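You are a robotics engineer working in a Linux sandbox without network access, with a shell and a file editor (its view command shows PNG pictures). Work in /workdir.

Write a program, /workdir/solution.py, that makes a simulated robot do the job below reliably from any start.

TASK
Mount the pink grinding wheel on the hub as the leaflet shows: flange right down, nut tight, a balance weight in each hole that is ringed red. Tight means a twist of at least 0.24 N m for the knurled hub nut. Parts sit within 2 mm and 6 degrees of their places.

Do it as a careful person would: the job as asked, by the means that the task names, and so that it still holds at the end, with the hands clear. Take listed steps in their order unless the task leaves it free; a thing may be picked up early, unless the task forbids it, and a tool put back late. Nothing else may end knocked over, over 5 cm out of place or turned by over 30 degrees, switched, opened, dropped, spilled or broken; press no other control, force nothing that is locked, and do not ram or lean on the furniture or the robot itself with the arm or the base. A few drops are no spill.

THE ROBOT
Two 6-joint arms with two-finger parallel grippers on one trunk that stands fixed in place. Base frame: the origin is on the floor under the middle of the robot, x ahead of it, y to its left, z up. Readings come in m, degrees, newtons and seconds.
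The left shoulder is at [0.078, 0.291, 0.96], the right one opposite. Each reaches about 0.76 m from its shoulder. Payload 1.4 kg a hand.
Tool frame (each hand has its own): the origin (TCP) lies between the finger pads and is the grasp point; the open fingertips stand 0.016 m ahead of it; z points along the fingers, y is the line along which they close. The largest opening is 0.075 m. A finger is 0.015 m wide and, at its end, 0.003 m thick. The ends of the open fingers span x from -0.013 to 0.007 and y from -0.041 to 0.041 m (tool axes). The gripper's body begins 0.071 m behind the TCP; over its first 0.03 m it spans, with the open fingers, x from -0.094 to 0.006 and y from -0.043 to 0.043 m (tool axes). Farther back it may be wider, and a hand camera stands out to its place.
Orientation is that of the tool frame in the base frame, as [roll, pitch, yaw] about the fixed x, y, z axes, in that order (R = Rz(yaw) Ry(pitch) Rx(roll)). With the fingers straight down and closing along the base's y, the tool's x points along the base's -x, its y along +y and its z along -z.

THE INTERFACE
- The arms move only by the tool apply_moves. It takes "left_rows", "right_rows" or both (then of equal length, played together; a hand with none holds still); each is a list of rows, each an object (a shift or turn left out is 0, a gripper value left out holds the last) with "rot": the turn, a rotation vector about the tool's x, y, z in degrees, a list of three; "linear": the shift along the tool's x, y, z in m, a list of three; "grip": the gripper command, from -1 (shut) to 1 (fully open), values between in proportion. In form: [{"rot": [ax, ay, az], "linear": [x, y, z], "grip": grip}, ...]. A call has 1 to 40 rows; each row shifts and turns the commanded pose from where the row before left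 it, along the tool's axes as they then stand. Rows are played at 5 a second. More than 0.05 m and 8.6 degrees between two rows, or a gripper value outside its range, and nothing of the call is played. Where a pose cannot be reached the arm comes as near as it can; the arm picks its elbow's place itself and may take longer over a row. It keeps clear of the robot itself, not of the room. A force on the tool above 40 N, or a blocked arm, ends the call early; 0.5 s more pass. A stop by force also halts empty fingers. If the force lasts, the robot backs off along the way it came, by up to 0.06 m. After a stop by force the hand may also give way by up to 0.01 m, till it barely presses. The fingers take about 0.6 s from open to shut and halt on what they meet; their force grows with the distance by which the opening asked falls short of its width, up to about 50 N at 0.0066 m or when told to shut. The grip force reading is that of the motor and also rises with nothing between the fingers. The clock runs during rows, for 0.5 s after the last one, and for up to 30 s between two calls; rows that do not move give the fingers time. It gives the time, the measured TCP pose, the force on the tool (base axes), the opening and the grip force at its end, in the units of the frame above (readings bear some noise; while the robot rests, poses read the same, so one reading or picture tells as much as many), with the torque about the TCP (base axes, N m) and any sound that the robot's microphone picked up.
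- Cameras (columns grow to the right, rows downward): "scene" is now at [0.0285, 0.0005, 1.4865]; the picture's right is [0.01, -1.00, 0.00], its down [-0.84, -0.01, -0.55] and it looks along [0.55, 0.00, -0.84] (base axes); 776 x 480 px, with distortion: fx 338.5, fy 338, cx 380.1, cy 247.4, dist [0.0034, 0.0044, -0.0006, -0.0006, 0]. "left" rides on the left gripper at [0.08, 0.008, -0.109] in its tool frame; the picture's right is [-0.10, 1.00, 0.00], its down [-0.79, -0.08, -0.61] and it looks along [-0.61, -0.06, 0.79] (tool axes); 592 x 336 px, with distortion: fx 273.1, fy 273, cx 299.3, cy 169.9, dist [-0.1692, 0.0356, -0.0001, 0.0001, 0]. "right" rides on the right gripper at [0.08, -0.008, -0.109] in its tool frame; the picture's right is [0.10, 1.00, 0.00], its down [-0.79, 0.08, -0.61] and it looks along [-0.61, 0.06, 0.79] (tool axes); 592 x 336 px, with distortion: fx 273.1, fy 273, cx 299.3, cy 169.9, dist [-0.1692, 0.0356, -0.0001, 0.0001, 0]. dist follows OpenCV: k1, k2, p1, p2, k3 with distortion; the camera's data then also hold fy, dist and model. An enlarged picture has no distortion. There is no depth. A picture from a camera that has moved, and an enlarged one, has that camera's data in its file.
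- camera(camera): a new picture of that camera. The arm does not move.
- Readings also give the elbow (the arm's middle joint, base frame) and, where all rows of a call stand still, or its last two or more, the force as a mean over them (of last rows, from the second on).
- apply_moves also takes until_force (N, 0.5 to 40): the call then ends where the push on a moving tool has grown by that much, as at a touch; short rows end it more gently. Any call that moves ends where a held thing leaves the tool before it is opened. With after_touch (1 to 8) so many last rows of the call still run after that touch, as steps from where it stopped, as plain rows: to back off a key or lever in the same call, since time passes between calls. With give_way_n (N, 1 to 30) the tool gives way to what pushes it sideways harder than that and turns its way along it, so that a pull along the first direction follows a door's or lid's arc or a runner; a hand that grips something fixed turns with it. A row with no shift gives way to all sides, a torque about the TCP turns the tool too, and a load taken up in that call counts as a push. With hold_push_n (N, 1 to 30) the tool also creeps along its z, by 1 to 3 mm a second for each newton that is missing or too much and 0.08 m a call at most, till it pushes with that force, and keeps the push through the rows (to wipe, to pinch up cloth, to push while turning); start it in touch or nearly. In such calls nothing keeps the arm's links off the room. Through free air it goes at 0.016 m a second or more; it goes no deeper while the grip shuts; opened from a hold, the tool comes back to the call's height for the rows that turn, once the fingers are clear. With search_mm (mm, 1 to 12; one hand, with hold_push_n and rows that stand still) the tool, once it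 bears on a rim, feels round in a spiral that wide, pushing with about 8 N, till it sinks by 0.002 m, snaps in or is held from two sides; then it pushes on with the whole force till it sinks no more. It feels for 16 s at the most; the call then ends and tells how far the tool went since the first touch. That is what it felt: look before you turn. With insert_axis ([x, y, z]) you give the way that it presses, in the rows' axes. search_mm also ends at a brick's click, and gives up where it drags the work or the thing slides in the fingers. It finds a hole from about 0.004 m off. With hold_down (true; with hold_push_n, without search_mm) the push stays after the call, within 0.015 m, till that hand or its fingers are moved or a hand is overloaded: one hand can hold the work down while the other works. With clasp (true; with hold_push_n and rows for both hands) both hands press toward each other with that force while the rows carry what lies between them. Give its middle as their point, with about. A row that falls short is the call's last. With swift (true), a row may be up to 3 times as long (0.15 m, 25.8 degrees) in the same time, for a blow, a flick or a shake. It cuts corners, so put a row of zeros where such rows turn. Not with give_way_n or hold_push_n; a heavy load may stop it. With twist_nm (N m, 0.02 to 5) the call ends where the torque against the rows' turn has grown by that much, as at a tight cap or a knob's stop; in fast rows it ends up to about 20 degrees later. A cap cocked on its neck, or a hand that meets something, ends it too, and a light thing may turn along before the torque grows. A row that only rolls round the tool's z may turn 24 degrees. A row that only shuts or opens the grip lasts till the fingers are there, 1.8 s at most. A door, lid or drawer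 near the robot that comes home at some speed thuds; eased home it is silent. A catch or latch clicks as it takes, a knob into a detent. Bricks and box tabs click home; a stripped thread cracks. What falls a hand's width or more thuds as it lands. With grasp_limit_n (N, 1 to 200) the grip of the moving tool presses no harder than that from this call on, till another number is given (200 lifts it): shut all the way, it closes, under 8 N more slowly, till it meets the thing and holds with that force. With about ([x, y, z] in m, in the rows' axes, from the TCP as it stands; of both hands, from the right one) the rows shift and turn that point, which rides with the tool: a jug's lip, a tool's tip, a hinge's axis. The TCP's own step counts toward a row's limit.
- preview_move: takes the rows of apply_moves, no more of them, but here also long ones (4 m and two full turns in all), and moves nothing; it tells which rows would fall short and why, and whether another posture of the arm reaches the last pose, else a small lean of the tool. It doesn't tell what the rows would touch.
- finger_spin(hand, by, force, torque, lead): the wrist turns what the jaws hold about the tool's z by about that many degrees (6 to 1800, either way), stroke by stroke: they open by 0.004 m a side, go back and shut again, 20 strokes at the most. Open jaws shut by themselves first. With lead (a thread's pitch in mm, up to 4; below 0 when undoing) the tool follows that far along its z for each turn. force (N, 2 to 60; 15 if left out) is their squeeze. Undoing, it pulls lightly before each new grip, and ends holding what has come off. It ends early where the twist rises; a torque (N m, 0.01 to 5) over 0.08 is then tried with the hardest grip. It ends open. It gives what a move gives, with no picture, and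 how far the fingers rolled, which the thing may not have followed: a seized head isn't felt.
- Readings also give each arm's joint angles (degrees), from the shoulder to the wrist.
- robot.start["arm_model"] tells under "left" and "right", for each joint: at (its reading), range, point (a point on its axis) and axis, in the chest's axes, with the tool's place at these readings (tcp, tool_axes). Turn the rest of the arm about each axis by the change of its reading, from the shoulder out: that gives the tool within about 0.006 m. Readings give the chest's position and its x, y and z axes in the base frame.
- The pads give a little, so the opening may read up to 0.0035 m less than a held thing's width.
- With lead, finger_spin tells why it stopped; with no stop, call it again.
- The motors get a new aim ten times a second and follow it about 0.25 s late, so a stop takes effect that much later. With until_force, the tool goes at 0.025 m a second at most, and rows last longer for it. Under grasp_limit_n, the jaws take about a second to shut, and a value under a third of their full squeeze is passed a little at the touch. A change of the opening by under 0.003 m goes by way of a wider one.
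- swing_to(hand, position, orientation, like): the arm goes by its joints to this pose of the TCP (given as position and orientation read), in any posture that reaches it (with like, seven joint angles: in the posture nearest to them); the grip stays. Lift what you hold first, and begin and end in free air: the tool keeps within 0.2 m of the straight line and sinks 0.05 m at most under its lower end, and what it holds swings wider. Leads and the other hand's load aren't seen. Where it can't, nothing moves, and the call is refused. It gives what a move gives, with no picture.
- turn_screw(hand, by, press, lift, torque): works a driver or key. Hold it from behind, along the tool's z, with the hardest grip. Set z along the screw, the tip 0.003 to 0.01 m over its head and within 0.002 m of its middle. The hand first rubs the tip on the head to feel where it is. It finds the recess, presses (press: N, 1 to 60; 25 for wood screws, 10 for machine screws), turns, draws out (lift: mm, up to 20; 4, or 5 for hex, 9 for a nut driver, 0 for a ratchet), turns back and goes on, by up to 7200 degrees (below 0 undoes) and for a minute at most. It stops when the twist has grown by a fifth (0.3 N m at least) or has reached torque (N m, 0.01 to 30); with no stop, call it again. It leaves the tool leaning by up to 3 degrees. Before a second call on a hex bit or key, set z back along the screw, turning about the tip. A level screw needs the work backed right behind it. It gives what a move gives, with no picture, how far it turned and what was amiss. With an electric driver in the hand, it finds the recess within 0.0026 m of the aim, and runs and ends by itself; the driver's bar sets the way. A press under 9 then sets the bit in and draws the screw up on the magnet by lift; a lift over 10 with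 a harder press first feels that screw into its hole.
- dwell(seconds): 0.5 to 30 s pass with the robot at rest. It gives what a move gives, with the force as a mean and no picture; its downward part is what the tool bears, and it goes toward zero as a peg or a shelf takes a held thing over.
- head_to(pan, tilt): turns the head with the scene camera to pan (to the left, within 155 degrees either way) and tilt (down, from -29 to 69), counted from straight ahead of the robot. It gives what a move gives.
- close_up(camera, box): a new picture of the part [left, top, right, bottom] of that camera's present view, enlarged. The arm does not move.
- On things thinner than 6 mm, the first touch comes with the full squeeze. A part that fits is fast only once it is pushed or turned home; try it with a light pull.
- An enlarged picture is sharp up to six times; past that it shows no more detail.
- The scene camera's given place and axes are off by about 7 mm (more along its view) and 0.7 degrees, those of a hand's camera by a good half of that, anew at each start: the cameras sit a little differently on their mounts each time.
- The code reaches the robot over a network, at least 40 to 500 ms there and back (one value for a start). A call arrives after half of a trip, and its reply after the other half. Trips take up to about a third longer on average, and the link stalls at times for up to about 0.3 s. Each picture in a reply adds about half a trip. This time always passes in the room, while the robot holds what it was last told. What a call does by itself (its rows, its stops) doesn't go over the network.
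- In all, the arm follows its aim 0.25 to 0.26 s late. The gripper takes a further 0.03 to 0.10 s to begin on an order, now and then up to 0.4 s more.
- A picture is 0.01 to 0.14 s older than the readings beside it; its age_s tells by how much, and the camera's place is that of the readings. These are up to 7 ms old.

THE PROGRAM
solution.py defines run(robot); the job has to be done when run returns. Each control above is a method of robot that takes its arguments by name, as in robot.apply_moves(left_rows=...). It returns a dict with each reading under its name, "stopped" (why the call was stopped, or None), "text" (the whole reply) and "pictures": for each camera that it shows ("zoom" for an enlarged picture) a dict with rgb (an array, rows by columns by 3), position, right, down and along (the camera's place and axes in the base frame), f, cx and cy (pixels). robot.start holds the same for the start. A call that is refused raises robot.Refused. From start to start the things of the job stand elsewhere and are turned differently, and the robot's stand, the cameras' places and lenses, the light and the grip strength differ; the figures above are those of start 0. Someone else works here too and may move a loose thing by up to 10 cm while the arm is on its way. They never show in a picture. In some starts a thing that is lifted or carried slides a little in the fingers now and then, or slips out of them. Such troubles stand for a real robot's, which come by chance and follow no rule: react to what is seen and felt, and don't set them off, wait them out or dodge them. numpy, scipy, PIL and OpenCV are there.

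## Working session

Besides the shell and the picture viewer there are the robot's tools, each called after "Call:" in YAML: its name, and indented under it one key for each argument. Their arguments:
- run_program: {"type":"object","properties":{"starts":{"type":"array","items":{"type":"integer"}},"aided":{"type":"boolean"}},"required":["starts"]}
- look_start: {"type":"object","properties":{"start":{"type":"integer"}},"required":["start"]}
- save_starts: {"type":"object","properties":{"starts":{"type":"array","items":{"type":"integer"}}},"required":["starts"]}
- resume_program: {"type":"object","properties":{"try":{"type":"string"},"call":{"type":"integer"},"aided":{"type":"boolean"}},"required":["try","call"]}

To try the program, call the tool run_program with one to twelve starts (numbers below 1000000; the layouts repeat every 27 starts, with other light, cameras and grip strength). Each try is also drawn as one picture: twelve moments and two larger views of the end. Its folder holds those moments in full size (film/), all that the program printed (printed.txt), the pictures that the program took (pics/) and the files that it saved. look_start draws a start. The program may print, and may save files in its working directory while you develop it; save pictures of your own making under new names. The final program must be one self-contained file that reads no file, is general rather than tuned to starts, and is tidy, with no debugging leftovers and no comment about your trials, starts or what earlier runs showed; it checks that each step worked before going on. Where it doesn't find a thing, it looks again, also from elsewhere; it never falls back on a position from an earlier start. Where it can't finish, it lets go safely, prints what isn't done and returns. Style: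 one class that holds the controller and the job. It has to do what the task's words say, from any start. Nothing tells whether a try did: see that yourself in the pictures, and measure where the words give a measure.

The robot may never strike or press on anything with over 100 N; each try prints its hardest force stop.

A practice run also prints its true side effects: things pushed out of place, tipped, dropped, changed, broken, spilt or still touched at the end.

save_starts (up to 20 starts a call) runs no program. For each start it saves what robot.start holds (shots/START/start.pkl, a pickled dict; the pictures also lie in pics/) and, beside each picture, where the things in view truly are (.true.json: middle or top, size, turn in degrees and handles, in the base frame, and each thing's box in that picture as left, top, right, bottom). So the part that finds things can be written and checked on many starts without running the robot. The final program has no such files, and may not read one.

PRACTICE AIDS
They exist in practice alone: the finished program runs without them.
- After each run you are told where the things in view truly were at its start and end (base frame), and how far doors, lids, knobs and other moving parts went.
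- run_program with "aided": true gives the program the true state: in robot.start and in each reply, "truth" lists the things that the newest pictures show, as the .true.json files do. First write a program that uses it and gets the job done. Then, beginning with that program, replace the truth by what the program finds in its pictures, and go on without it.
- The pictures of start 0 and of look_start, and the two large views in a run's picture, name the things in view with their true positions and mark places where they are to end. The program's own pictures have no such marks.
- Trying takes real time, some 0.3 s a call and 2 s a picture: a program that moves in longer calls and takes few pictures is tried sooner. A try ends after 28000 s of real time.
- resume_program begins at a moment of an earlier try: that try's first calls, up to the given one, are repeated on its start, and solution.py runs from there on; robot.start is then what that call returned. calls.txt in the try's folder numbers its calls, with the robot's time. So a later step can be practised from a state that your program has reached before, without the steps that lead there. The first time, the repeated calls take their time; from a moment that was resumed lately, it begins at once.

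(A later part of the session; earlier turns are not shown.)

```bash
cd /workdir && ls runs/089_start196 | head -100 | tr '\n' ' '; cat runs/089_start196/printed.txt | cut -c1-200; grep -n "PROBLEM\|PLAN\|PICK\|SURVEY\|fit nut" runs/089_start196/log.txt | cut -c1-220 | tail -70
```

```text
calls.txt cp0015_wheel.pkl cp0112_flange.pkl cp0183_nut.pkl cp0197_nut.pkl cp0211_nut.pkl cp0225_nut.pkl cp0239_nut.pkl cp0249_nut.pkl cp0259_nut.pkl cp0273_nut.pkl cp0287_nut.pkl film film.png fit0008_hub.jpg fit0009_hub.jpg fit0010_wheel.jpg fit0011_wheel.jpg fit0012_flange.jpg fit0013_nut.jpg fit0014_weight.jpg fit0015_weight.jpg fit0018_x.jpg fit0019_hub.jpg fit0020_hub.jpg fit0022_hub.jpg fit0023_hub.jpg fit0028_x.jpg fit0029_hub.jpg fit0030_hub.jpg fit0032_hub.jpg fit0033_hub.jpg fit0038_wheel.jpg fit0048_hub.jpg fit0050_wheel.jpg fit0051_hub.jpg fit0053_wheel.jpg fit0055_hub.jpg fit0057_wheel.jpg fit0059_hub.jpg fit0061_wheel.jpg fit0063_hub.jpg fit0065_wheel.jpg fit0067_hub.jpg fit0069_wheel.jpg fit0071_hub.jpg fit0073_wheel.jpg fit0075_hub.jpg fit0077_wheel.jpg fit0079_hub.jpg fit0081_wheel.jpg fit0083_hub.jpg fit0085_wheel.jpg fit0087_hub.jpg fit0089_wheel.jpg fit0091_hub.jpg fit0093_wheel.jpg fit0095_hub.jpg fit0097_wheel.jpg fit0108_wheel.jpg fit0109_flange.jpg fit0110_nut.jpg fit0111_weight.jpg fit0112_weight.jpg fit0115_flange.jpg fit0118_flange.jpg fit0120_flange.jpg fit0122_flange.jpg fit0124_flange.jpg fit0129_x.jpg fit0130_flange.jpg fit0131_x.jpg fit0132_flange.jpg fit0134_x.jpg fit0135_flange.jpg fit0137_x.jpg fit0138_flange.jpg fit0140_x.jpg fit0141_flange.jpg fit0143_x.jpg fit0144_flange.jpg fit0146_x.jpg fit0147_flange.jpg fit0149_x.jpg fit0150_flange.jpg fit0152_x.jpg fit0153_flange.jpg fit0155_x.jpg fit0156_flange.jpg fit0158_x.jpg fit0159_flange.jpg fit0161_x.jpg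 fit0162_flange.jpg fit0164_x.jpg fit0165_flange.jpg fit0167_x.jpg fit0168_flange.jpg fit0179_flange.jpg fit0181_nut.jpg fit0182_weight.jpg While mounting the nut: the nut is not where it was.
While mounting the nut: the nut is not where it was.
While mounting the nut: the nut is not where it was.
While mounting the nut: the nut is not where it was.
While mounting the nut: there is no safe way to grip the nut.
While mounting the nut: there is no safe way to grip the nut.
While mounting the nut: the nut is not where it was.
While mounting the nut: the nut is not where it was.
While mounting the nut: the nut is not where it was.
Not done: mounting the nut, the first weight, the second weight.
1:[0 t0.0] SURVEY []
10:[13 t9.9]   fit nut q 0.80 d [-1.5 -0.3 -2.  -0.7  1.2  0.3] at [433.8 111.9 740.7] tilt 1.4
38:[35 t48.9] PLAN wheel 2.8 left lean 90 [-7. 36. 82. 55.  8. 54.] [-56.  62. 112. -75. -72.  75.] [496.16  38.59 818.64]
39:[35 t48.9] PICK ['left', 'wheel', 'wheel', 0.02]
107:[101 t122.9] SURVEY []
112:[110 t132.8]   fit nut q 0.77 d [-1.7  0.2 -1.8 -0.9  1.1 -0.1] at [433.9 111.7 740.9] tilt 1.4
116:[112 t132.8] PLAN flange 2.8 right lean 30 [25. 65. 54. 40. 20. 43.] [ 35.  55.  56.  42. -13. -20.] [496.26  38.75 820.73]
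117:[112 t132.8] PICK ['right', 'flange', 'flange', 0.015]
193:[172 t216.8] SURVEY []
197:[181 t225.4]   fit nut q 0.79 d [-1.5  0.2 -2.1 -0.7  1.1 -1.6] at [434.  111.8 740.7] tilt 1.3
201:[183 t225.4] PLAN nut 6.3 left lean 35 [-23.  31. 127. -15.   7.   3.] [-29.  31.  96.  14.   3.  -3.] [496.31  39.02 842.72]
202:[183 t225.4] PICK ['left', 'nut', 'nut', 0.015]
205:[186 t234.4]   fit nut q 0.12 d [11.2  8.2 14.1 -0.4  0.4  0. ] at [445.2 119.9 754.8] tilt 1.9
206:[186 t234.4] PROBLEM the nut is not where it was.
207:[186 t234.4] SURVEY []
211:[194 t242.7]   fit nut q 0.37 d [-10.3  -0.5  -0.4   0.   -0.    0.1] at [486.   38.6 851. ] tilt 0.7
213:[195 t242.7]   fit nut q 0.72 d [ 0.3 -2.2 -1.9 -0.9  1.2 -1. ] at [495.9 118.8 740.8] tilt 1.6
217:[197 t242.7] PLAN nut 108.6 left lean 45 [ -9.  73.  44.  80.  44. 117.] [-29.  26. 110.  -5.   3.  -3.] [496.31  39.02 842.72]
218:[197 t242.7] PICK ['left', 'nut', 'nut', 0.02]
221:[200 t252.7]   fit nut q 0.17 d [-9.4 -9.2  5.6  0.5 -2.1  0. ] at [486.5 109.6 746.5] tilt 1.0
222:[200 t252.7] PROBLEM the nut is not where it was.
223:[200 t252.7] SURVEY []
227:[208 t262.2]   fit nut q 0.38 d [-9.7 -0.4 -1.3  0.  -0.   0. ] at [486.6  38.6 850.1] tilt 0.7
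229:[209 t262.2]   fit nut q 0.73 d [-1.1 -3.4 -2.  -0.6  1.  -0.2] at [495.9 119.  740.8] tilt 1.1
233:[211 t262.2] PLAN nut 89.9 left lean 45 [-10.  72.  47.  78.  44. 115.] [-29.  26. 110.  -5.   3.  -3.] [496.31  39.02 842.72]
234:[211 t262.2] PICK ['left', 'nut', 'nut', 0.025]
237:[214 t272.1]   fit nut q 0.15 d [-35.3 -10.1   9.3  -0.7   0.4   0. ] at [460.6 108.9 750.1] tilt 1.8
238:[214 t272.1] PROBLEM the nut is not where it was.
239:[214 t272.1] SURVEY []
243:[222 t281.6]   fit nut q 0.37 d [-10.1  -0.5  -0.8   0.   -0.    0.1] at [486.3  38.6 850.6] tilt 0.7
245:[223 t281.6]   fit nut q 0.71 d [-0.6 -7.5 -0.9 -0.5  0.6 -0.3] at [499.4 107.7 741.8] tilt 0.8
249:[225 t281.6] PLAN nut 250.8 left lean 45 [-10.  66.  58.  65.  46. 104.] [-29.  26. 110.  -5.   3.  -3.] [496.31  39.02 842.72]
250:[225 t281.6] PICK ['left', 'nut', 'nut', 0.03]
253:[228 t291.8]   fit nut q 0.22 d [-37.4 -12.8  19.9  -0.6  -2.3   0. ] at [462.   94.9 761.7] tilt 2.0
254:[228 t291.8] PROBLEM the nut is not where it was.
255:[228 t291.8] SURVEY []
259:[236 t301.1]   fit nut q 0.37 d [-9.5 -0.4 -1.6  0.  -0.   0.1] at [486.9  38.6 849.7] tilt 0.7
261:[237 t301.1]   fit nut q 0.69 d [-0.8 -7.6 -0.7 -0.5  0.6  1.5] at [499.2 107.6 742.1] tilt 0.8
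265:[239 t301.1] PROBLEM there is no safe way to grip the nut.
266:[239 t301.1] SURVEY []
269:[246 t306.5]   fit nut q 0.35 d [-9.9 -0.5 -1.   0.  -0.   0.1] at [486.4  38.6 850.4] tilt 0.7
271:[247 t306.5]   fit nut q 0.74 d [-0.6 -7.6 -0.9 -0.6  0.6  1.2] at [499.4 107.7 741.8] tilt 0.9
275:[249 t306.5] PROBLEM there is no safe way to grip the nut.
276:[249 t306.5] SURVEY []
279:[256 t312.2]   fit nut q 0.37 d [-9.9 -0.4 -1.   0.  -0.   0.1] at [486.5  38.6 850.3] tilt 0.7
281:[257 t312.2]   fit nut q 0.72 d [-0.5 -7.4 -1.2 -0.3  0.7 -1.1] at [499.5 107.9 741.5] tilt 0.8
285:[259 t312.2] PLAN nut 193.6 left lean 45 [-10.  67.  56.  66.  46. 105.] [-29.  26. 110.  -5.   3.  -3.] [496.31  39.02 842.72]
286:[259 t312.2] PICK ['left', 'nut', 'nut', 0.04]
289:[262 t322.3]   fit nut q 0.28 d [-54.6 -24.9  13.    0.8  -2.1   0. ] at [444.9  82.9 754.5] tilt 1.5
290:[262 t322.3] PROBLEM the nut is not where it was.
291:[262 t322.3] SURVEY []
295:[270 t332.1]   fit nut q 0.38 d [-10.3  -0.5  -0.5   0.   -0.    0.1] at [486.   38.6 850.9] tilt 0.7
297:[271 t332.1]   fit nut q 0.71 d [-0.3 -7.3 -1.5 -0.2  0.7 -1.6] at [499.7 107.9 741.2] tilt 0.7
301:[273 t332.1] PLAN nut 201.1 left lean 45 [-11.  67.  55.  67.  46. 106.] [-29.  26. 110.  -5.   3.  -3.] [496.31  39.02 842.72]
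302:[273 t332.1] PICK ['left', 'nut', 'nut', 0.04]
305:[276 t342.0]   fit nut q 0.29 d [-8.6  7.6 41.  -1.3  0.9  0. ] at [491.1 115.5 782.2] tilt 2.2
306:[276 t342.0] PROBLEM the nut is not where it was.
307:[276 t342.0] SURVEY []
311:[284 t351.7]   fit nut q 0.37 d [-9.7 -0.4 -1.2  0.  -0.   0.1] at [486.6  38.6 850.2] tilt 0.7
313:[285 t351.7]   fit nut q 0.71 d [-0.7 -7.5 -0.8 -0.4  0.7 -0.9] at [499.3 107.7 741.9] tilt 0.8
317:[287 t351.7] PLAN nut 203.4 left lean 45 [-10.  66.  57.  66.  46. 105.] [-29.  26. 110.  -5.   3.  -3.] [496.31  39.02 842.72]
318:[287 t351.7] PICK ['left', 'nut', 'nut', 0.04]
321:[290 t361.8]   fit nut q 0.28 d [-11.8   0.9  38.9  -1.    0.9   0. ] at [487.4 108.7 780.9] tilt 2.2
322:[290 t361.8] PROBLEM the nut is not where it was.
323:[290 t361.8] SURVEY []
327:[298 t371.4]   fit nut q 0.38 d [-10.2  -0.5  -0.6   0.   -0.    0.1] at [486.2  38.6 850.8] tilt 0.7
329:[299 t371.4]   fit nut q 0.69 d [-0.6 -7.5 -1.  -0.4  0.7  0.2] at [499.4 107.7 741.7] tilt 0.8
```

```bash
cd /workdir && cat src/d_class.py src/e_look.py
```

```text
# ---------------------------------------------------------------- the job

PARTS = ('wheel', 'flange', 'nut', 'first weight', 'second weight')
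# The blobs that betray a part: their colours and radii, their height, and how far off its axis.
CUES = dict(hub=({BLUE: 0.05}, 0.02, 0.05), wheel=({BLUE: 0.035}, 0.074, 0.05),
            flange=({RED: 0.006, STEEL: 0.03}, 0.01, 0.04), nut=({BLUE: 0.015}, 0.012, 0.015),
            weight=({YELLOW: 0.007}, 0.015, 0.012))
# Colour that tells a part from things of like outline, where on it that shows, and how strongly.
PROOFS = dict(wheel=(RED, [(0.05, 0, 0), (0, 0.05, 0), (-0.05, 0, 0), (0, -0.05, 0)], 0.2),
              weight=(YELLOW, [(0, 0, 0.015)], 0.7))
CRADLE = shape([(0, [(70, -74), (70, -30)])])    # from the middle of the wheel standing in it
LEDGES = [(0.068, 0.078), (0.038, 0.088)]    # radius and top of the mounted wheel and flange
BENCH_HEIGHT = 0.75    # where the search for the hub begins
MATCHED = 0.45    # least share of a shape's edges that counts as seeing it
GLIMPSED = 0.35    # the same for a part at the fingers, which the arm may half hide

# By part: the height of its origin above the bench when mounted, and its weight.
SEATS = dict(wheel=0.07, flange=0.078, nut=0.1, weight=0.081)
WEIGHTS = dict(wheel=4.2, flange=4.1, nut=0.6, weight=0.2)
# The width that is gripped, and the openings that go round it and that let go of it.
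# 'ring' is a wheel that has fallen over: it is gripped between its bore and its rim.
# 'disc' is a flange that has fallen upside down: it is pinched at its rim.
WIDTHS = dict(wheel=0.016, ring=0.049, flange=0.033, disc=0.012, nut=0.031, weight=0.012)
OPENINGS = dict(wheel=0.044, ring=0.068, flange=0.05, disc=0.03, nut=0.048, weight=0.034)
RELEASES = dict(wheel=0.044, ring=0.055, flange=0.046, disc=0.055, nut=0.044, weight=0.02)
# The rims that a part passes on its way down: how far above its seat it meets each,
# how far towards the flat it keeps there, and how well it has to be lined up (millimetres).
RIMS = dict(wheel=[(55.3, 0, 2), (15.5, 0, 0.6)], flange=[(39.3, 1.2, 0.8), (21, 0.3, 0.6)],
            nut=[(17.3, 0, 0.5)], weight=[(7, 0, 0.45)])
PAST = 2.3    # below a rim, where its chamfer ends
# Heights above the seat: where the hand aims, where it may let go, and where a part counts as on.
DEPTHS = dict(wheel=(6, 10, 4), flange=(-4, 2, 2.3), nut=(5, 10.5, 12), weight=(-3, 4, 2.5))
TWIST = 0.62    # newton metres, well above the 0.24 that count as tight
IDLE_TWIST = 0.15    # about what the joints' friction alone makes the torque read
BINDING = 0.13    # the twist from which on the nut is turned in small steps
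DEAD_STOP = 0.17    # the leap of the twist in one such step that tells of a firm seat
FRESH_START = 25    # degrees from where the thread caught to where it is to catch next
MOST_TURNS, MOST_RESTARTS = 9, 4
STRAINED, UNSAFE = 50, 300    # costs of a plan
MOST_TRIES = 8    # for each part


def kind(name):
    return name.split()[-1]


def grasps(manner, lying=False):
    """Tool poses in a part's frame, by turn about the part and by lean; the cost of each lean."""
    turns = turn('z', np.arange(0, 360, 2.5 if manner == 'wheel' else 7.5)[:, None])
    if manner == 'ring':
        leans, sides = np.tile(np.arange(15, 56, 5), 2), np.repeat([-0.0375, 0.0375], 9)
        pads = [shift(0, side, 0.0045) for side in sides]
        return turns @ pads @ leaning(0, leans) @ shift(0.002, 0, -0.01), ((leans - 25) / 15) ** 2
    if manner == 'wheel':
        leans = np.arange(-45, 46, 7.5)
        rim = (turns @ shift(-0.044) @ turn('z', leans) @ turn('y', 90) @ turn('z', 90)
               @ shift(0.002, 0, -0.0165))
        return np.vstack([rim, turn('x', 180) @ rim]), (leans / 40) ** 2
    leans = np.arange(-50, 101, 5.0)
    cos, sin = np.cos(np.radians(leans)), np.abs(np.sin(np.radians(leans)))
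    # The fingertips' corners keep above the part's foot, and off the bench under a lying part.
    heights = dict(flange=12, nut=3.5, weight=10.5 - lying)[manner] + 6.5 * cos + 7 * sin
    backs = lying * np.sign(leans) * (4.5 - 6.5 * sin - 7 * np.abs(cos))
    pads = [shift(back / 1000, 0, height / 1000) for back, height in zip(backs, heights)]
    blind = np.exp((leans - 50) / 2) * (manner != 'flange')    # the camera sees the holes edge on
    return (turns @ pads @ leaning(0, leans) @ shift(0.002, 0, -0.01),
            ((leans - 15) / 20) ** 2 + blind)


class WheelMounter:
    """Controller and job. A step that fails raises RuntimeError and is tried afresh."""

    def __init__(self, robot):
        self.robot = robot
        self.troubles = RuntimeError, ValueError, cv2.error, robot.Refused
        self.arms = [self.describe(name) for name in ('left', 'right')]
        self.note(robot.start)
        for arm in self.arms:
            arm.command = inverse(arm, arm.reading)
            arm.lens = as_view(robot.start['pictures'][arm.name], arm.reading)
        self.scene = as_view(robot.start['pictures']['scene'])
        self.pan = 0
        self.shapes = {name: SHAPES[kind(name)] for name in ('hub', *PARTS)}
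        self.poses = {}
        self.mounted = []
        self.ringed = []
        self.threaded = self.tight = False    # the nut
        self.turned = 0    # degrees since its thread caught
        self.jams = dict(wheel=0, flange=0)
        self.bench = BENCH_HEIGHT
        self.cradle = []
        self.clutter = []

    def describe(self, name):
        start = self.robot.start
        points = np.add(start['arm_model'][name]['point'], start['chest position'])
        return SimpleNamespace(
            name=name, base=np.r_[points[0, :2], points[1, 2]],
            zero=np.zeros(6), stand=np.eye(4), sightings=[],    # true pose against readings
            offset=np.eye(4),    # stand, as corrected by the latest look
            bias=np.zeros(6), friction=np.array([0.45, 1.3, 0.9, 1.4, 1.2, 1.05]),    # in degrees
            doubt=np.tile(np.eye(2) * 0.1, (6, 1, 1)),    # covariance of bias and friction
            kick=np.zeros((2, 6)),    # learnt extra for a tap, backwards and forwards
            engaged=False,    # whether the fingers have gone round a part and not yet backed out
            origin=None,    # offset, hold and the part's pose when it was picked up
            manner=None,    # how the part is gripped: as its kind is, or as a ring
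            held=None, hold=np.eye(4))    # the part in the hand, and its pose in the tool frame

    # ------------------------------------------------------------ moving

    def note(self, reply):
        self.state = reply
        for arm in self.arms:
            arm.reading = shift(*reply[arm.name + '_position'])
            angles = reply[arm.name + '_orientation']
            arm.reading[:3, :3] = Rotation.from_euler('xyz', angles, degrees=True).as_matrix()

    @staticmethod
    def joints(arm):
        motors = inverse(arm, arm.reading)
        return motors - BACKLASH * np.tanh((arm.command - motors) / 0.15)

    def opening(self, arm):
        return self.state[arm.name + '_grip_width']

    def tool(self, arm, joints=None):
        """Where the tool truly is, now or at the given joint readings."""
        joints = self.joints(arm) if joints is None else joints
        return arm.offset @ forward(arm, joints + arm.zero)

    @staticmethod
    def joints_for(arm, pose):
        return inverse(arm, inv(arm.offset) @ pose) - arm.zero

    @staticmethod
    def sag(arm, joints, push=0):
        """How far the command must lie off the joints to hold them there, pushing down so hard."""
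        load = (WEIGHTS[kind(arm.held)] if arm.held else 0) - push
        return arm.bias + load * np.degrees(jacobian(arm, joints, arm.hold)[2]) * SOFTNESS

    @staticmethod
    def lag(arm, joints):
        """How far friction keeps moving joints behind; the shoulder's grows with the reach."""
        return arm.friction * (1, max(50 + joints[1], 40) / 80, 1, 1, 1, 1)

    def nearest_joints(self, arm, pose):
        """Joint angles for a pose; at the arm's limits, its position counts before its turn."""
        def misfit(joints):
            return np.r_[gap(self.tool(arm, joints) @ arm.hold, goal) * (50, 50, 50, 1, 1, 0.5),
                         100 * min(pedestal_gap(arm, joints) - 0.012, 0)]

        sag, spare = self.sag(arm, self.joints(arm)), arm.friction + 1
        low, high = LOWEST - sag + spare, HIGHEST - sag - spare
        exact, goal = self.joints_for(arm, pose), pose @ arm.hold
        start = np.clip(self.joints(arm) if np.isnan(exact).any() else exact, low, high)
        return least_squares(misfit, start, bounds=(low, high)).x

    def play(self, arm, commands, **options):
        """Sends one row for each of the commanded joint angles; gives why it stopped, if it did."""
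        commands = np.vstack([arm.command, commands])
        # A call that ends far from its command counts as blocked, so friction bears part of a load.
        commands[-1, 1:4] += max(-self.sag(arm, commands[-1])[1:4].sum() - 8, 0) / 3
        commands[1:] = np.clip(commands[1:], LOWEST + 0.5, HIGHEST - 0.5)
        poses = forward(arm, commands)
        steps = [gap(np.eye(4), inv(a) @ b) for a, b in zip(poses, poses[1:])]
        rows = [dict(linear=step[:3].tolist(), rot=np.degrees(step[3:]).tolist()) for step in steps]
        if any(norm(row['linear']) > 0.049 or norm(row['rot']) > 8.5 for row in rows):
            options['swift'] = True
        for first in range(0, len(rows), 40):
            options[arm.name + '_rows'] = rows[first:first + 40]
            self.note(self.robot.apply_moves(**options))
            fell_short = 'out of reach' in self.state['text']
            stopped = self.state['stopped'] or ('out of reach' if fell_short else None)
            if stopped:
                break
        arm.command = commands[-1]
        lost = arm.held and self.opening(arm) < 0.004 and self.unload(arm)
        if stopped:
            self.take_command(arm)
        if lost:
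            raise RuntimeError(f'the {lost} slipped out of the fingers')
        return stopped

    def take_command(self, arm):
        """After a stop, makes the commanded pose a known one again."""
        joints = self.joints(arm)
        arm.command = np.clip(joints + self.sag(arm, joints), LOWEST + 0.5, HIGHEST - 0.5)
        pose = forward(arm, arm.command)
        angles = Rotation.from_matrix(pose[:3, :3]).as_euler('xyz', degrees=True)
        with suppress(self.robot.Refused):
            self.note(self.robot.swing_to(hand=arm.name, position=pose[:3, 3].tolist(),
                                          orientation=angles.tolist(),
                                          like=self.state[arm.name + '_joint angles']))

    @staticmethod
    def pace(arm, commands, speed):
        """Rows that run the command through the given joint angles at an even pace."""
        commands = np.vstack([arm.command, commands])
        fine = np.vstack([np.linspace(a, b, 12) for a, b in zip(commands, commands[1:])])
        poses = forward(arm, fine)
        steps = np.array([gap(a, b) for a, b in zip(poses, poses[1:])])
        way = np.maximum(norm(steps[:, :3], axis=1) / 0.035, norm(steps[:, 3:], axis=1) / 0.13)
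        way = np.r_[0, np.cumsum(np.maximum(way, np.abs(np.diff(fine, axis=0)).max(1) / 9))]
        marks = np.linspace(0, way[-1], int(way[-1] / speed) + 3)[1:]
        return list(np.transpose([np.interp(marks, way, joint) for joint in fine.T]))

    def lead(self, arm, path):
        """Commands that keep ahead of a path by what friction holds back, and the last ways."""
        commands, ways = [], np.zeros(6)
        for a, b in zip(path, path[1:]):
            ways = np.where(np.abs(b - a) > 0.1, np.sign(b - a), ways)
            commands += [at + self.sag(arm, at) + self.lag(arm, at) * ways for at in (a, b)]
        return commands, ways

    def follow(self, arm, path, speed=1.0):
        """Takes the joints along a path through free air and leaves them at ease."""
        path = np.vstack([self.joints(arm), path])
        for share in (1, 0.4):
            commands, ways = self.lead(arm, path)
            rows = self.pace(arm, commands, speed * share)
            stopped = self.play(arm, rows + rows[-1:] * 2 + [path[-1] + self.sag(arm, path[-1])])
            if not stopped or np.abs(path[-1] - self.joints(arm)).max() < 3:
                return self.learn(arm, path, ways, rows[-1])
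            distances = norm(path - self.joints(arm), axis=1)
            leg = (distances[:-1] + distances[1:] - norm(np.diff(path, axis=0), axis=1)).argmin()
            path = np.vstack([self.joints(arm), path[leg + 1:]])
        raise RuntimeError(f'the {arm.name} arm was {stopped}')

    def learn(self, arm, path, ways, command):
        """Updates bias and friction from how far the joints stayed behind at the end of a path."""
        joints = self.joints(arm)
        lag = self.lag(arm, joints) * ways
        change = min(0.01 + 0.001 * np.ptp(path, axis=0).sum(), 0.08)
        arm.doubt += np.diag([1 if arm.held else 0.2, 0.1]) * change
        surprises = np.clip(command - joints - self.sag(arm, joints) - lag, -1, 1)
        for j in np.flatnonzero(ways):
            row, surprise = np.array([1, lag[j] / arm.friction[j]]), surprises[j]
            if ((joints[j] - path[:, j]) * ways[j]).max() < 0.3:    # it never broke loose
                surprise = ways[j] * max(surprise * ways[j] - 0.3, 0)
            gain = arm.doubt[j] @ row / (row @ arm.doubt[j] @ row + 0.2)
            arm.bias[j] = np.clip(arm.bias[j] + gain[0] * surprise, -2, 2)
            arm.friction[j] = np.clip(arm.friction[j] + gain[1] * surprise, 0.2, 2.5)
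            arm.doubt[j] -= np.outer(gain, row @ arm.doubt[j])

    def tap(self, arm, step):
        """Moves stuck joints by a fraction of a degree with one short pulse of the command."""
        before, ways = self.joints(arm), np.sign(step)
        side = np.int32(step > 0), np.arange(6)
        rest = before + self.sag(arm, before)
        pulse = ways * (1.4 * self.lag(arm, before) + arm.kick[side]) + 2.2 * step
        parts = [pulse * group for group in np.repeat(np.eye(2), 3, 1)]    # the wrist goes last
        rows = [rest + on * part for part in parts if part.any() for on in (1, 0, 0)]
        self.play(arm, [rest] + rows, swift=True)
        missed = (step - self.joints(arm) + before) * ways
        stuck = missed > 0.8 * np.abs(step)
        arm.kick[side] = np.clip(arm.kick[side] + np.clip(1.2 * missed + 0.15 * stuck, -0.4, 0.4),
                                 -1, 2.5)

    def settle(self, arm, goal, across, upward=1.5, angle=2.0, look=None):
        """Brings the held part, or else the tool, within these millimetres and degrees of goal."""
        scale = np.sqrt(belief((across, across, upward), angle))
        if arm.held:    # what counts is where a dip will take it
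            scale[:2, 2] = self.dip_step(arm, 1000 / across)[1][:2]
        learnt = arm.bias.copy(), arm.friction.copy(), arm.kick.copy()
< truncated lines 266-392 >
...e['rgb'].shape[1::-1])
        depth = max((middle - whole['pose'][:3, 3]) @ whole['pose'][:3, 2], 0.05)
        half = size * np.clip(radius * whole['f'] / depth / size[1], 1 / 12, 0.48)
        centre = np.clip(project(whole, middle), half, size - half)
        box = np.r_[centre - half, centre + half].round().astype(int).tolist()
        picture = self.robot.close_up(camera=arm.name if arm else 'scene', box=box)
        view = dict(picture['pictures']['zoom'], pose=whole['pose'], arm=arm, depth=depth)
        view['fingers'] = np.zeros(view['rgb'].shape[:2], np.uint8)
        for hand in [arm] if arm else self.arms:
            for piece in hand_pieces(self.opening(hand))[:-2 if arm else None]:
                view['fingers'] |= patch(view, project(view, carry(self.tool(hand), piece)))
        return view

    def zoom_on(self, arm, body, pose, span):
        points = carry(pose, part_points(body))
        middle = (points.min(0) + points.max(0)) / 2
        return self.zoom(arm, middle, norm(points - middle, axis=1).max() + span)

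    def overview(self, pan):
        """Parks the arms and pictures the part of the bench that they can reach."""
        for arm in self.arms:
            self.park(arm)
        self.note(self.robot.head_to(pan=pan, tilt=55))
        self.scene = as_view(self.robot.camera(camera='scene')['pictures']['scene'])
        return self.zoom(None, np.array([0.5, 0.05, self.bench]), 0.3)

    @staticmethod
    def restings(name):
        """Poses in which a part may rest over a point of the bench, the usual ones first."""
        spin, slope = np.random.uniform(-6, 6, 2)    # so that each look tries other angles
        spins = turn('z', spin + np.arange(0, 360, 12))
        propped = np.vstack(spins[:, None] @ turn('y', slope + np.arange(12, 80, 12)))
        propped[:, 2, 3] = propped[:, 2, :3] @ (-0.0625, 0, 0.008)
        return dict(
            hub=[[turn('z', 180)]],
            wheel=[shift(z=0.074) @ turn('z', np.arange(0, 180, 4)) @ turn('y', 90),
                   [shift(z=0.008)], propped],
            flange=[spins[:4], [shift(z=0.022) @ turn('x', 180)],
                    shift(z=0.038) @ spins @ turn('y', 90)],
            nut=[[np.eye(4)]],
            weight=[[np.eye(4)], spins @ shift(-0.014, 0, 0.006) @ turn('y', 90)])[kind(name)]

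    def examine(self, name, view, pixel):
        """The pose of a part at a spot of a wide view; None unless it shows there clearly."""
        _, height, span = CUES[kind(name)]
        body, spot = self.shapes[name], on_level(view, pixel, self.bench + height)
        for radius, top in LEDGES[:len(self.mounted)] if kind(name) == 'weight' else ():
            raised = on_level(view, pixel, self.bench + top + height)
            if norm((raised - self.poses['hub'][:3, 3])[:2]) < radius:
                spot = raised
        close = self.zoom(view['arm'], spot, 1.9 * span)
        prior = belief((30, 30, 4) if span < 0.02 else 30, (1.5, 1.5, 30))
        stack, fits = self.bodies(['hub', *self.mounted] if self.mounted else []), []
        for restings in self.restings(name):
            guesses = [shift(*spot - (0, 0, height)) @ resting for resting in restings]
            cradled = name == 'wheel' and tilt(guesses[0]) > 80
            others = [(CRADLE, shift(*guesses[0][:3, 3]))] if cradled else stack
            pose, matched, _ = locate([close], body, guesses, span, prior, others)
            if body['mark'] and tilt(pose) > 45:    # so few edges are easily matched by chance
                matched *= 0 if mere_lines(close, pose, others) else 0.75
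            elif body['mark']:
                pose = face_mark(close, body, pose)
                pose, matched, _ = refine([close], body, pose, upright(pose), prior, others)
            if kind(name) in PROOFS:
                colour, points, strength = PROOFS[kind(name)]
                shown = sample(tint(close, colour, 3), project(close, carry(pose, points)))
                matched *= np.clip(np.median(shown) / strength, 0, 1)
            fits.append((pose, matched))
            if matched > 0.7:
                break
        pose, matched = max(fits, key=lambda fit: fit[1])
        hidden = visible(close, carry(pose, part_points(body)), stack).mean() < 0.4
        if name == 'flange' and tilt(pose) < 45:
            hidden = not boss_shows(close, pose, stack)
        return None if hidden or matched < MATCHED else pose

    def find(self, name, view):
        """Looks for a part among the blobs of its colours that nothing known explains."""
        places = on_level(view, np.indices(view['rgb'].shape[1::-1]).T, self.bench)[..., :2]
        free = np.any([norm(places - arm.base[:2], axis=2) < 0.78 for arm in self.arms], 0)
        free &= view['fingers'] == 0
        if view['arm']:
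            free &= norm(places - self.poses['hub'][:2, 3], axis=2) < 0.22
        else:
            free &= ~self.leaflet(view)
        for other, pose in self.poses.items():
            if kind(name) != 'weight' or kind(other) == 'weight':    # it may lie on the others
                free &= ~patch(view, project(view, carry(pose, part_points(self.shapes[other]))))
        for colour, radius in CUES[kind(name)][0].items():
            for pixel in spots(tint(view, colour) * free, radius * view['f'] / view['depth'], 5):
                pose = self.examine(name, view, pixel)
                if pose is not None:
                    self.poses[name] = pose
                    return True
        return False

    @staticmethod
    def leaflet(view):
        """Mask of the white card that stands behind the work."""
        grey = tint(view, (-1, 1, 0), 1.5)
        bright = cv2.morphologyEx(tint(view, (0, 1, 0)), cv2.MORPH_TOPHAT, np.ones((61, 61)))
        white = (grey > np.percentile(grey, 85) - 0.1) & (bright > 0.3)
        white[0] = True    # closes the outline where the picture cuts it
        cards = regions(white, 61)
        return patch(view, cards[0]) if cards else np.zeros(white.shape, bool)

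    def survey(self):
        """Finds the hub, how far the job has got, the loose parts and what else is in the way."""
        self.poses = {name: pose for name, pose in self.poses.items()
                      if name in ('hub', *self.mounted)}
        for self.pan in (self.pan, 20, -20, 0):    # the view that finds the hub sets the frame
            view = self.overview(self.pan)
            if 'hub' in self.poses or self.find('hub', view):
                break
        else:
            raise RuntimeError('the hub is nowhere to be seen')
        self.bench = self.poses['hub'][2, 3]
        self.take_stock()
        for name in PARTS:
            if name not in self.poses:
                self.find(name, view)
        self.note_clutter(view)

    def search(self, name):
        """Looks for a missing part farther to the sides, and behind the hub with each hand."""
        for side, arm in enumerate(self.arms):
            outward = np.array([0, np.sign(arm.base[1]), 0])
            behind = self.poses['hub'][:3, 3] + (0.05, 0, 0) + 0.05 * outward
            if self.find(name, self.zoom(None, behind + 0.3 * outward, 0.3)):
                return
            azimuths, leans = np.mgrid[-90:91:10, 10:41:15].reshape(2, -1)
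            poses = shift(*behind + 0.08 * outward + (0, 0, 0.17)) @ leaning(azimuths, leans)
            costs = self.awkwardness(None, poses, 0.075)[side]
            costs += (leans + azimuths * outward[1]) / 10
            self.grip(arm, 0.075)
            self.travel(arm, self.nearest_joints(arm, poses[costs.argmin()]))
            with suppress(RuntimeError):
                self.take_bearings(arm, 0.015)
            found = self.find(name, self.zoom(arm, behind, 0.12))
            self.park(arm)
            if found:
                return
        raise RuntimeError(f'the {name} is nowhere to be seen')

    def note_clutter(self, view):
        """Covers the leaflet, the block and the wheel's cradle with posts."""
        card = self.leaflet(view)
        foot = [(u, np.flatnonzero(card[:, u])[-1]) for u in np.flatnonzero(card.any(0))[::20]]
        self.clutter = [(x + 0.025 + height / 3, y, 0.03, self.bench + height + 0.04)
                        for x, y, _ in on_level(view, np.reshape(foot, (-1, 2)), self.bench)
                        for height in (0, 0.08, 0.16, 0.24)]
        wood = tint(view, WOOD, 2) - tint(dict(rgb=cv2.medianBlur(view['rgb'], 101)), WOOD)
        wood = (wood - np.median(wood) > 0.26) & ~card
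        for body, pose in self.bodies(self.mounted):
            wood &= ~patch(view, project(view, carry(pose, part_points(body))))
        for block in regions(wood, 21)[:4]:
            rim = on_level(view, block[::9], self.bench + 0.022)
            self.clutter += [(x, y, 0.004, z) for x, y, z in rim]
            for name in (self.poses.keys() - self.mounted) & {*PARTS[3:]}:    # may stand in it
                foot = on_level(view, project(view, self.poses[name][:3, 3]), self.bench + 0.015)
                if (ConvexHull(rim[:, :2]).equations @ (*foot[:2], 1)).max() < -0.008:
                    self.poses[name][:3, 3] = foot
        if 'wheel' in self.poses and tilt(self.poses['wheel']) > 80:
            line = carry(self.poses['wheel'], [(0, y, 0) for y in (-0.05, -0.017, 0.017, 0.05)])
            self.cradle = [(x, y, 0.028, self.bench + 0.044) for x, y, _ in line]
        self.clutter += self.cradle

    def take_stock(self):
        """Counts the next part as mounted if the scene camera shows it in its place."""
        if 'flange' in self.mounted:    # it may turn within its play
            self.poses['flange'] = self.inspect('flange')[0]
        for name in PARTS[len(self.mounted):][:1]:
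            pose, down = self.inspect(name)
            if pose is not None:
                self.poses[name] = pose
            self.threaded = down and name == 'nut'
            if down and (name != 'nut' or self.tight):
                self.mounted.append(name)
        if 'flange' in self.mounted and not self.ringed:
            self.find_rings()

    def inspect(self, name):
        """A part's pose on the hub (None if it isn't there), and whether it is down."""
        seat, body, top = self.seat(name), self.shapes[name], RIMS[kind(name)][0][0] / 1000
        others = self.bodies(['hub', *self.mounted], name)
        guesses, degrees = [shift(z=top / 2) @ seat], 0.2
        if name in ('wheel', 'flange') and name not in self.mounted:    # these can jam askew
            spins, degrees = turn('z', np.arange(0, 360, 60)), 10
            guesses += list(guesses[0] @ spins @ turn('x', 12) @ inv(spins))
        view = self.zoom_on(None, body, guesses[0], top / 3)
        spread = degrees, degrees, 3
        pose, _, _ = locate([view], body, guesses, top / 2, belief(10, spread), others)
        ray = (pose - view['pose'])[:3, 3]
        pose = shift(*ray * ((seat - pose)[:2, 3] @ ray[:2]) / (ray[:2] @ ray[:2])) @ pose
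        pose, matched, _ = refine([view], body, pose, pose, belief((0.05, 2, 5), spread), others)
        _, aside, height = (pose - seat)[:3, 3] * 1000
        there = matched > 0.55 and abs(aside) < 1.5 + 150 * top
        if name in self.mounted or there and -4 < height < DEPTHS[kind(name)][2] and tilt(pose) < 3:
            rest = shift(z=height / 1000 * (name == 'nut' and not self.tight))
            return seat @ rest @ turn('z', heading(inv(seat) @ pose)), True
        if body['mark']:
            pose = face_mark(view, body, pose, 3)
        return pose if there and height > 0 else None, False

    def find_rings(self):
        """Notes which holes of the mounted flange are ringed red."""
        pose = self.poses['flange']
        circle = carry(turn('z', np.arange(0, 360, 20)), [(5.2, 0, 10)])[:, 0]
        reds = redness(self.zoom_on(None, self.shapes['flange'], pose, 0.005), pose,
                       [circle + (x, y, 0) for x, y in FLANGE_HOLES])
        order = np.argsort(reds)
        if reds[order[-2]] < reds[order[-3]] + 0.1:
            raise RuntimeError('the red rings do not show')
        self.ringed = [FLANGE_HOLES[i] for i in order[-2:]]

    def calibrate(self, arm):
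        """Learns from the fingers where the camera sits, and from the hub where the arm is."""
        self.grip(arm, 0.075)
        hub, body = self.poses['hub'], self.shapes['hub']
        azimuths, leans = np.meshgrid(np.arange(-90, 91, 5), (20, 30, 40))
        poses = shift(*hub[:3, 3] + (0, 0, 0.06)) @ leaning(azimuths, leans) @ shift(0.03, 0, -0.17)
        for roll in (-30, 30, 0, -50, 50):
            options = self.joints_for(arm, poses).reshape(-1, 6)
            ease = np.minimum(margin(options), 15) - np.nan_to_num(abs(options[:, 5] - roll))
            self.travel(arm, options[ease.argmax()])
            if not arm.sightings and not self.find_fingers(arm):
                continue
            wrist = self.tool(arm) @ inv(HAND)
            errors = [0] if arm.sightings else [-12, -6, 0, 6, 12]
            guesses = [wrist @ turn('x', x) @ turn('y', y) @ inv(wrist) @ hub
                       for x in errors for y in errors]
            for view_span, span in ((0.04 + max(errors) / 300, 0.03), (0.005, 0.005)):
                view = self.zoom_on(arm, body, np.mean(guesses, 0), view_span)
                seen, matched, _ = locate([view], body, guesses, span, belief(30, 6))
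                guesses = [face_mark(view, body, seen)]
            dot, *beside = redness(view, seen, carry(turn('z', [0, -14, 14]), [(40, 0, 12.4)]))
            if matched > 0.6 and dot > max(beside) + 0.15:    # the wheel may hide the dot
                self.reconcile(arm, seen, hub)
            if len(arm.sightings) == 2:
                break
        self.park(arm)
        if not arm.sightings:
            raise RuntimeError(f'the {arm.name} camera does not find the hub')

    def find_fingers(self, arm):
        tool = self.tool(arm)
        view = self.zoom(arm, carry(tool, (-0.01, 0, -0.01)), 0.036)
        view.pop('fingers')
        seen, matched, _ = locate([view], finger_shape(self.opening(arm)), [tool], 0.025,
                                  belief(10, 0.1))
        if matched > MATCHED:
            arm.lens['pose'] = inv(seen) @ view['pose']
        return matched > MATCHED

    def reconcile(self, arm, seen, known):
        """Fits the arm's joint zeros and place to all its sightings of things known."""
        arm.sightings.append((self.joints(arm), inv(self.tool(arm)) @ seen, known))
        scale = 1 / np.r_[[0.002] * 3, np.radians([0.6] * 3)]

        def misfit(x):
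            return np.concatenate([x[:3] / 0.4, x[3:6] / 3, x[6:] / 0.012] + [
                gap(shift(*x[6:]) @ forward(arm, joints + x[:6]) @ relative, pose) * scale
                for joints, relative, pose in arm.sightings])

        best = least_squares(misfit, np.zeros(9)).x
        arm.zero = best[:6]
        arm.offset = arm.stand = shift(*best[6:])
```

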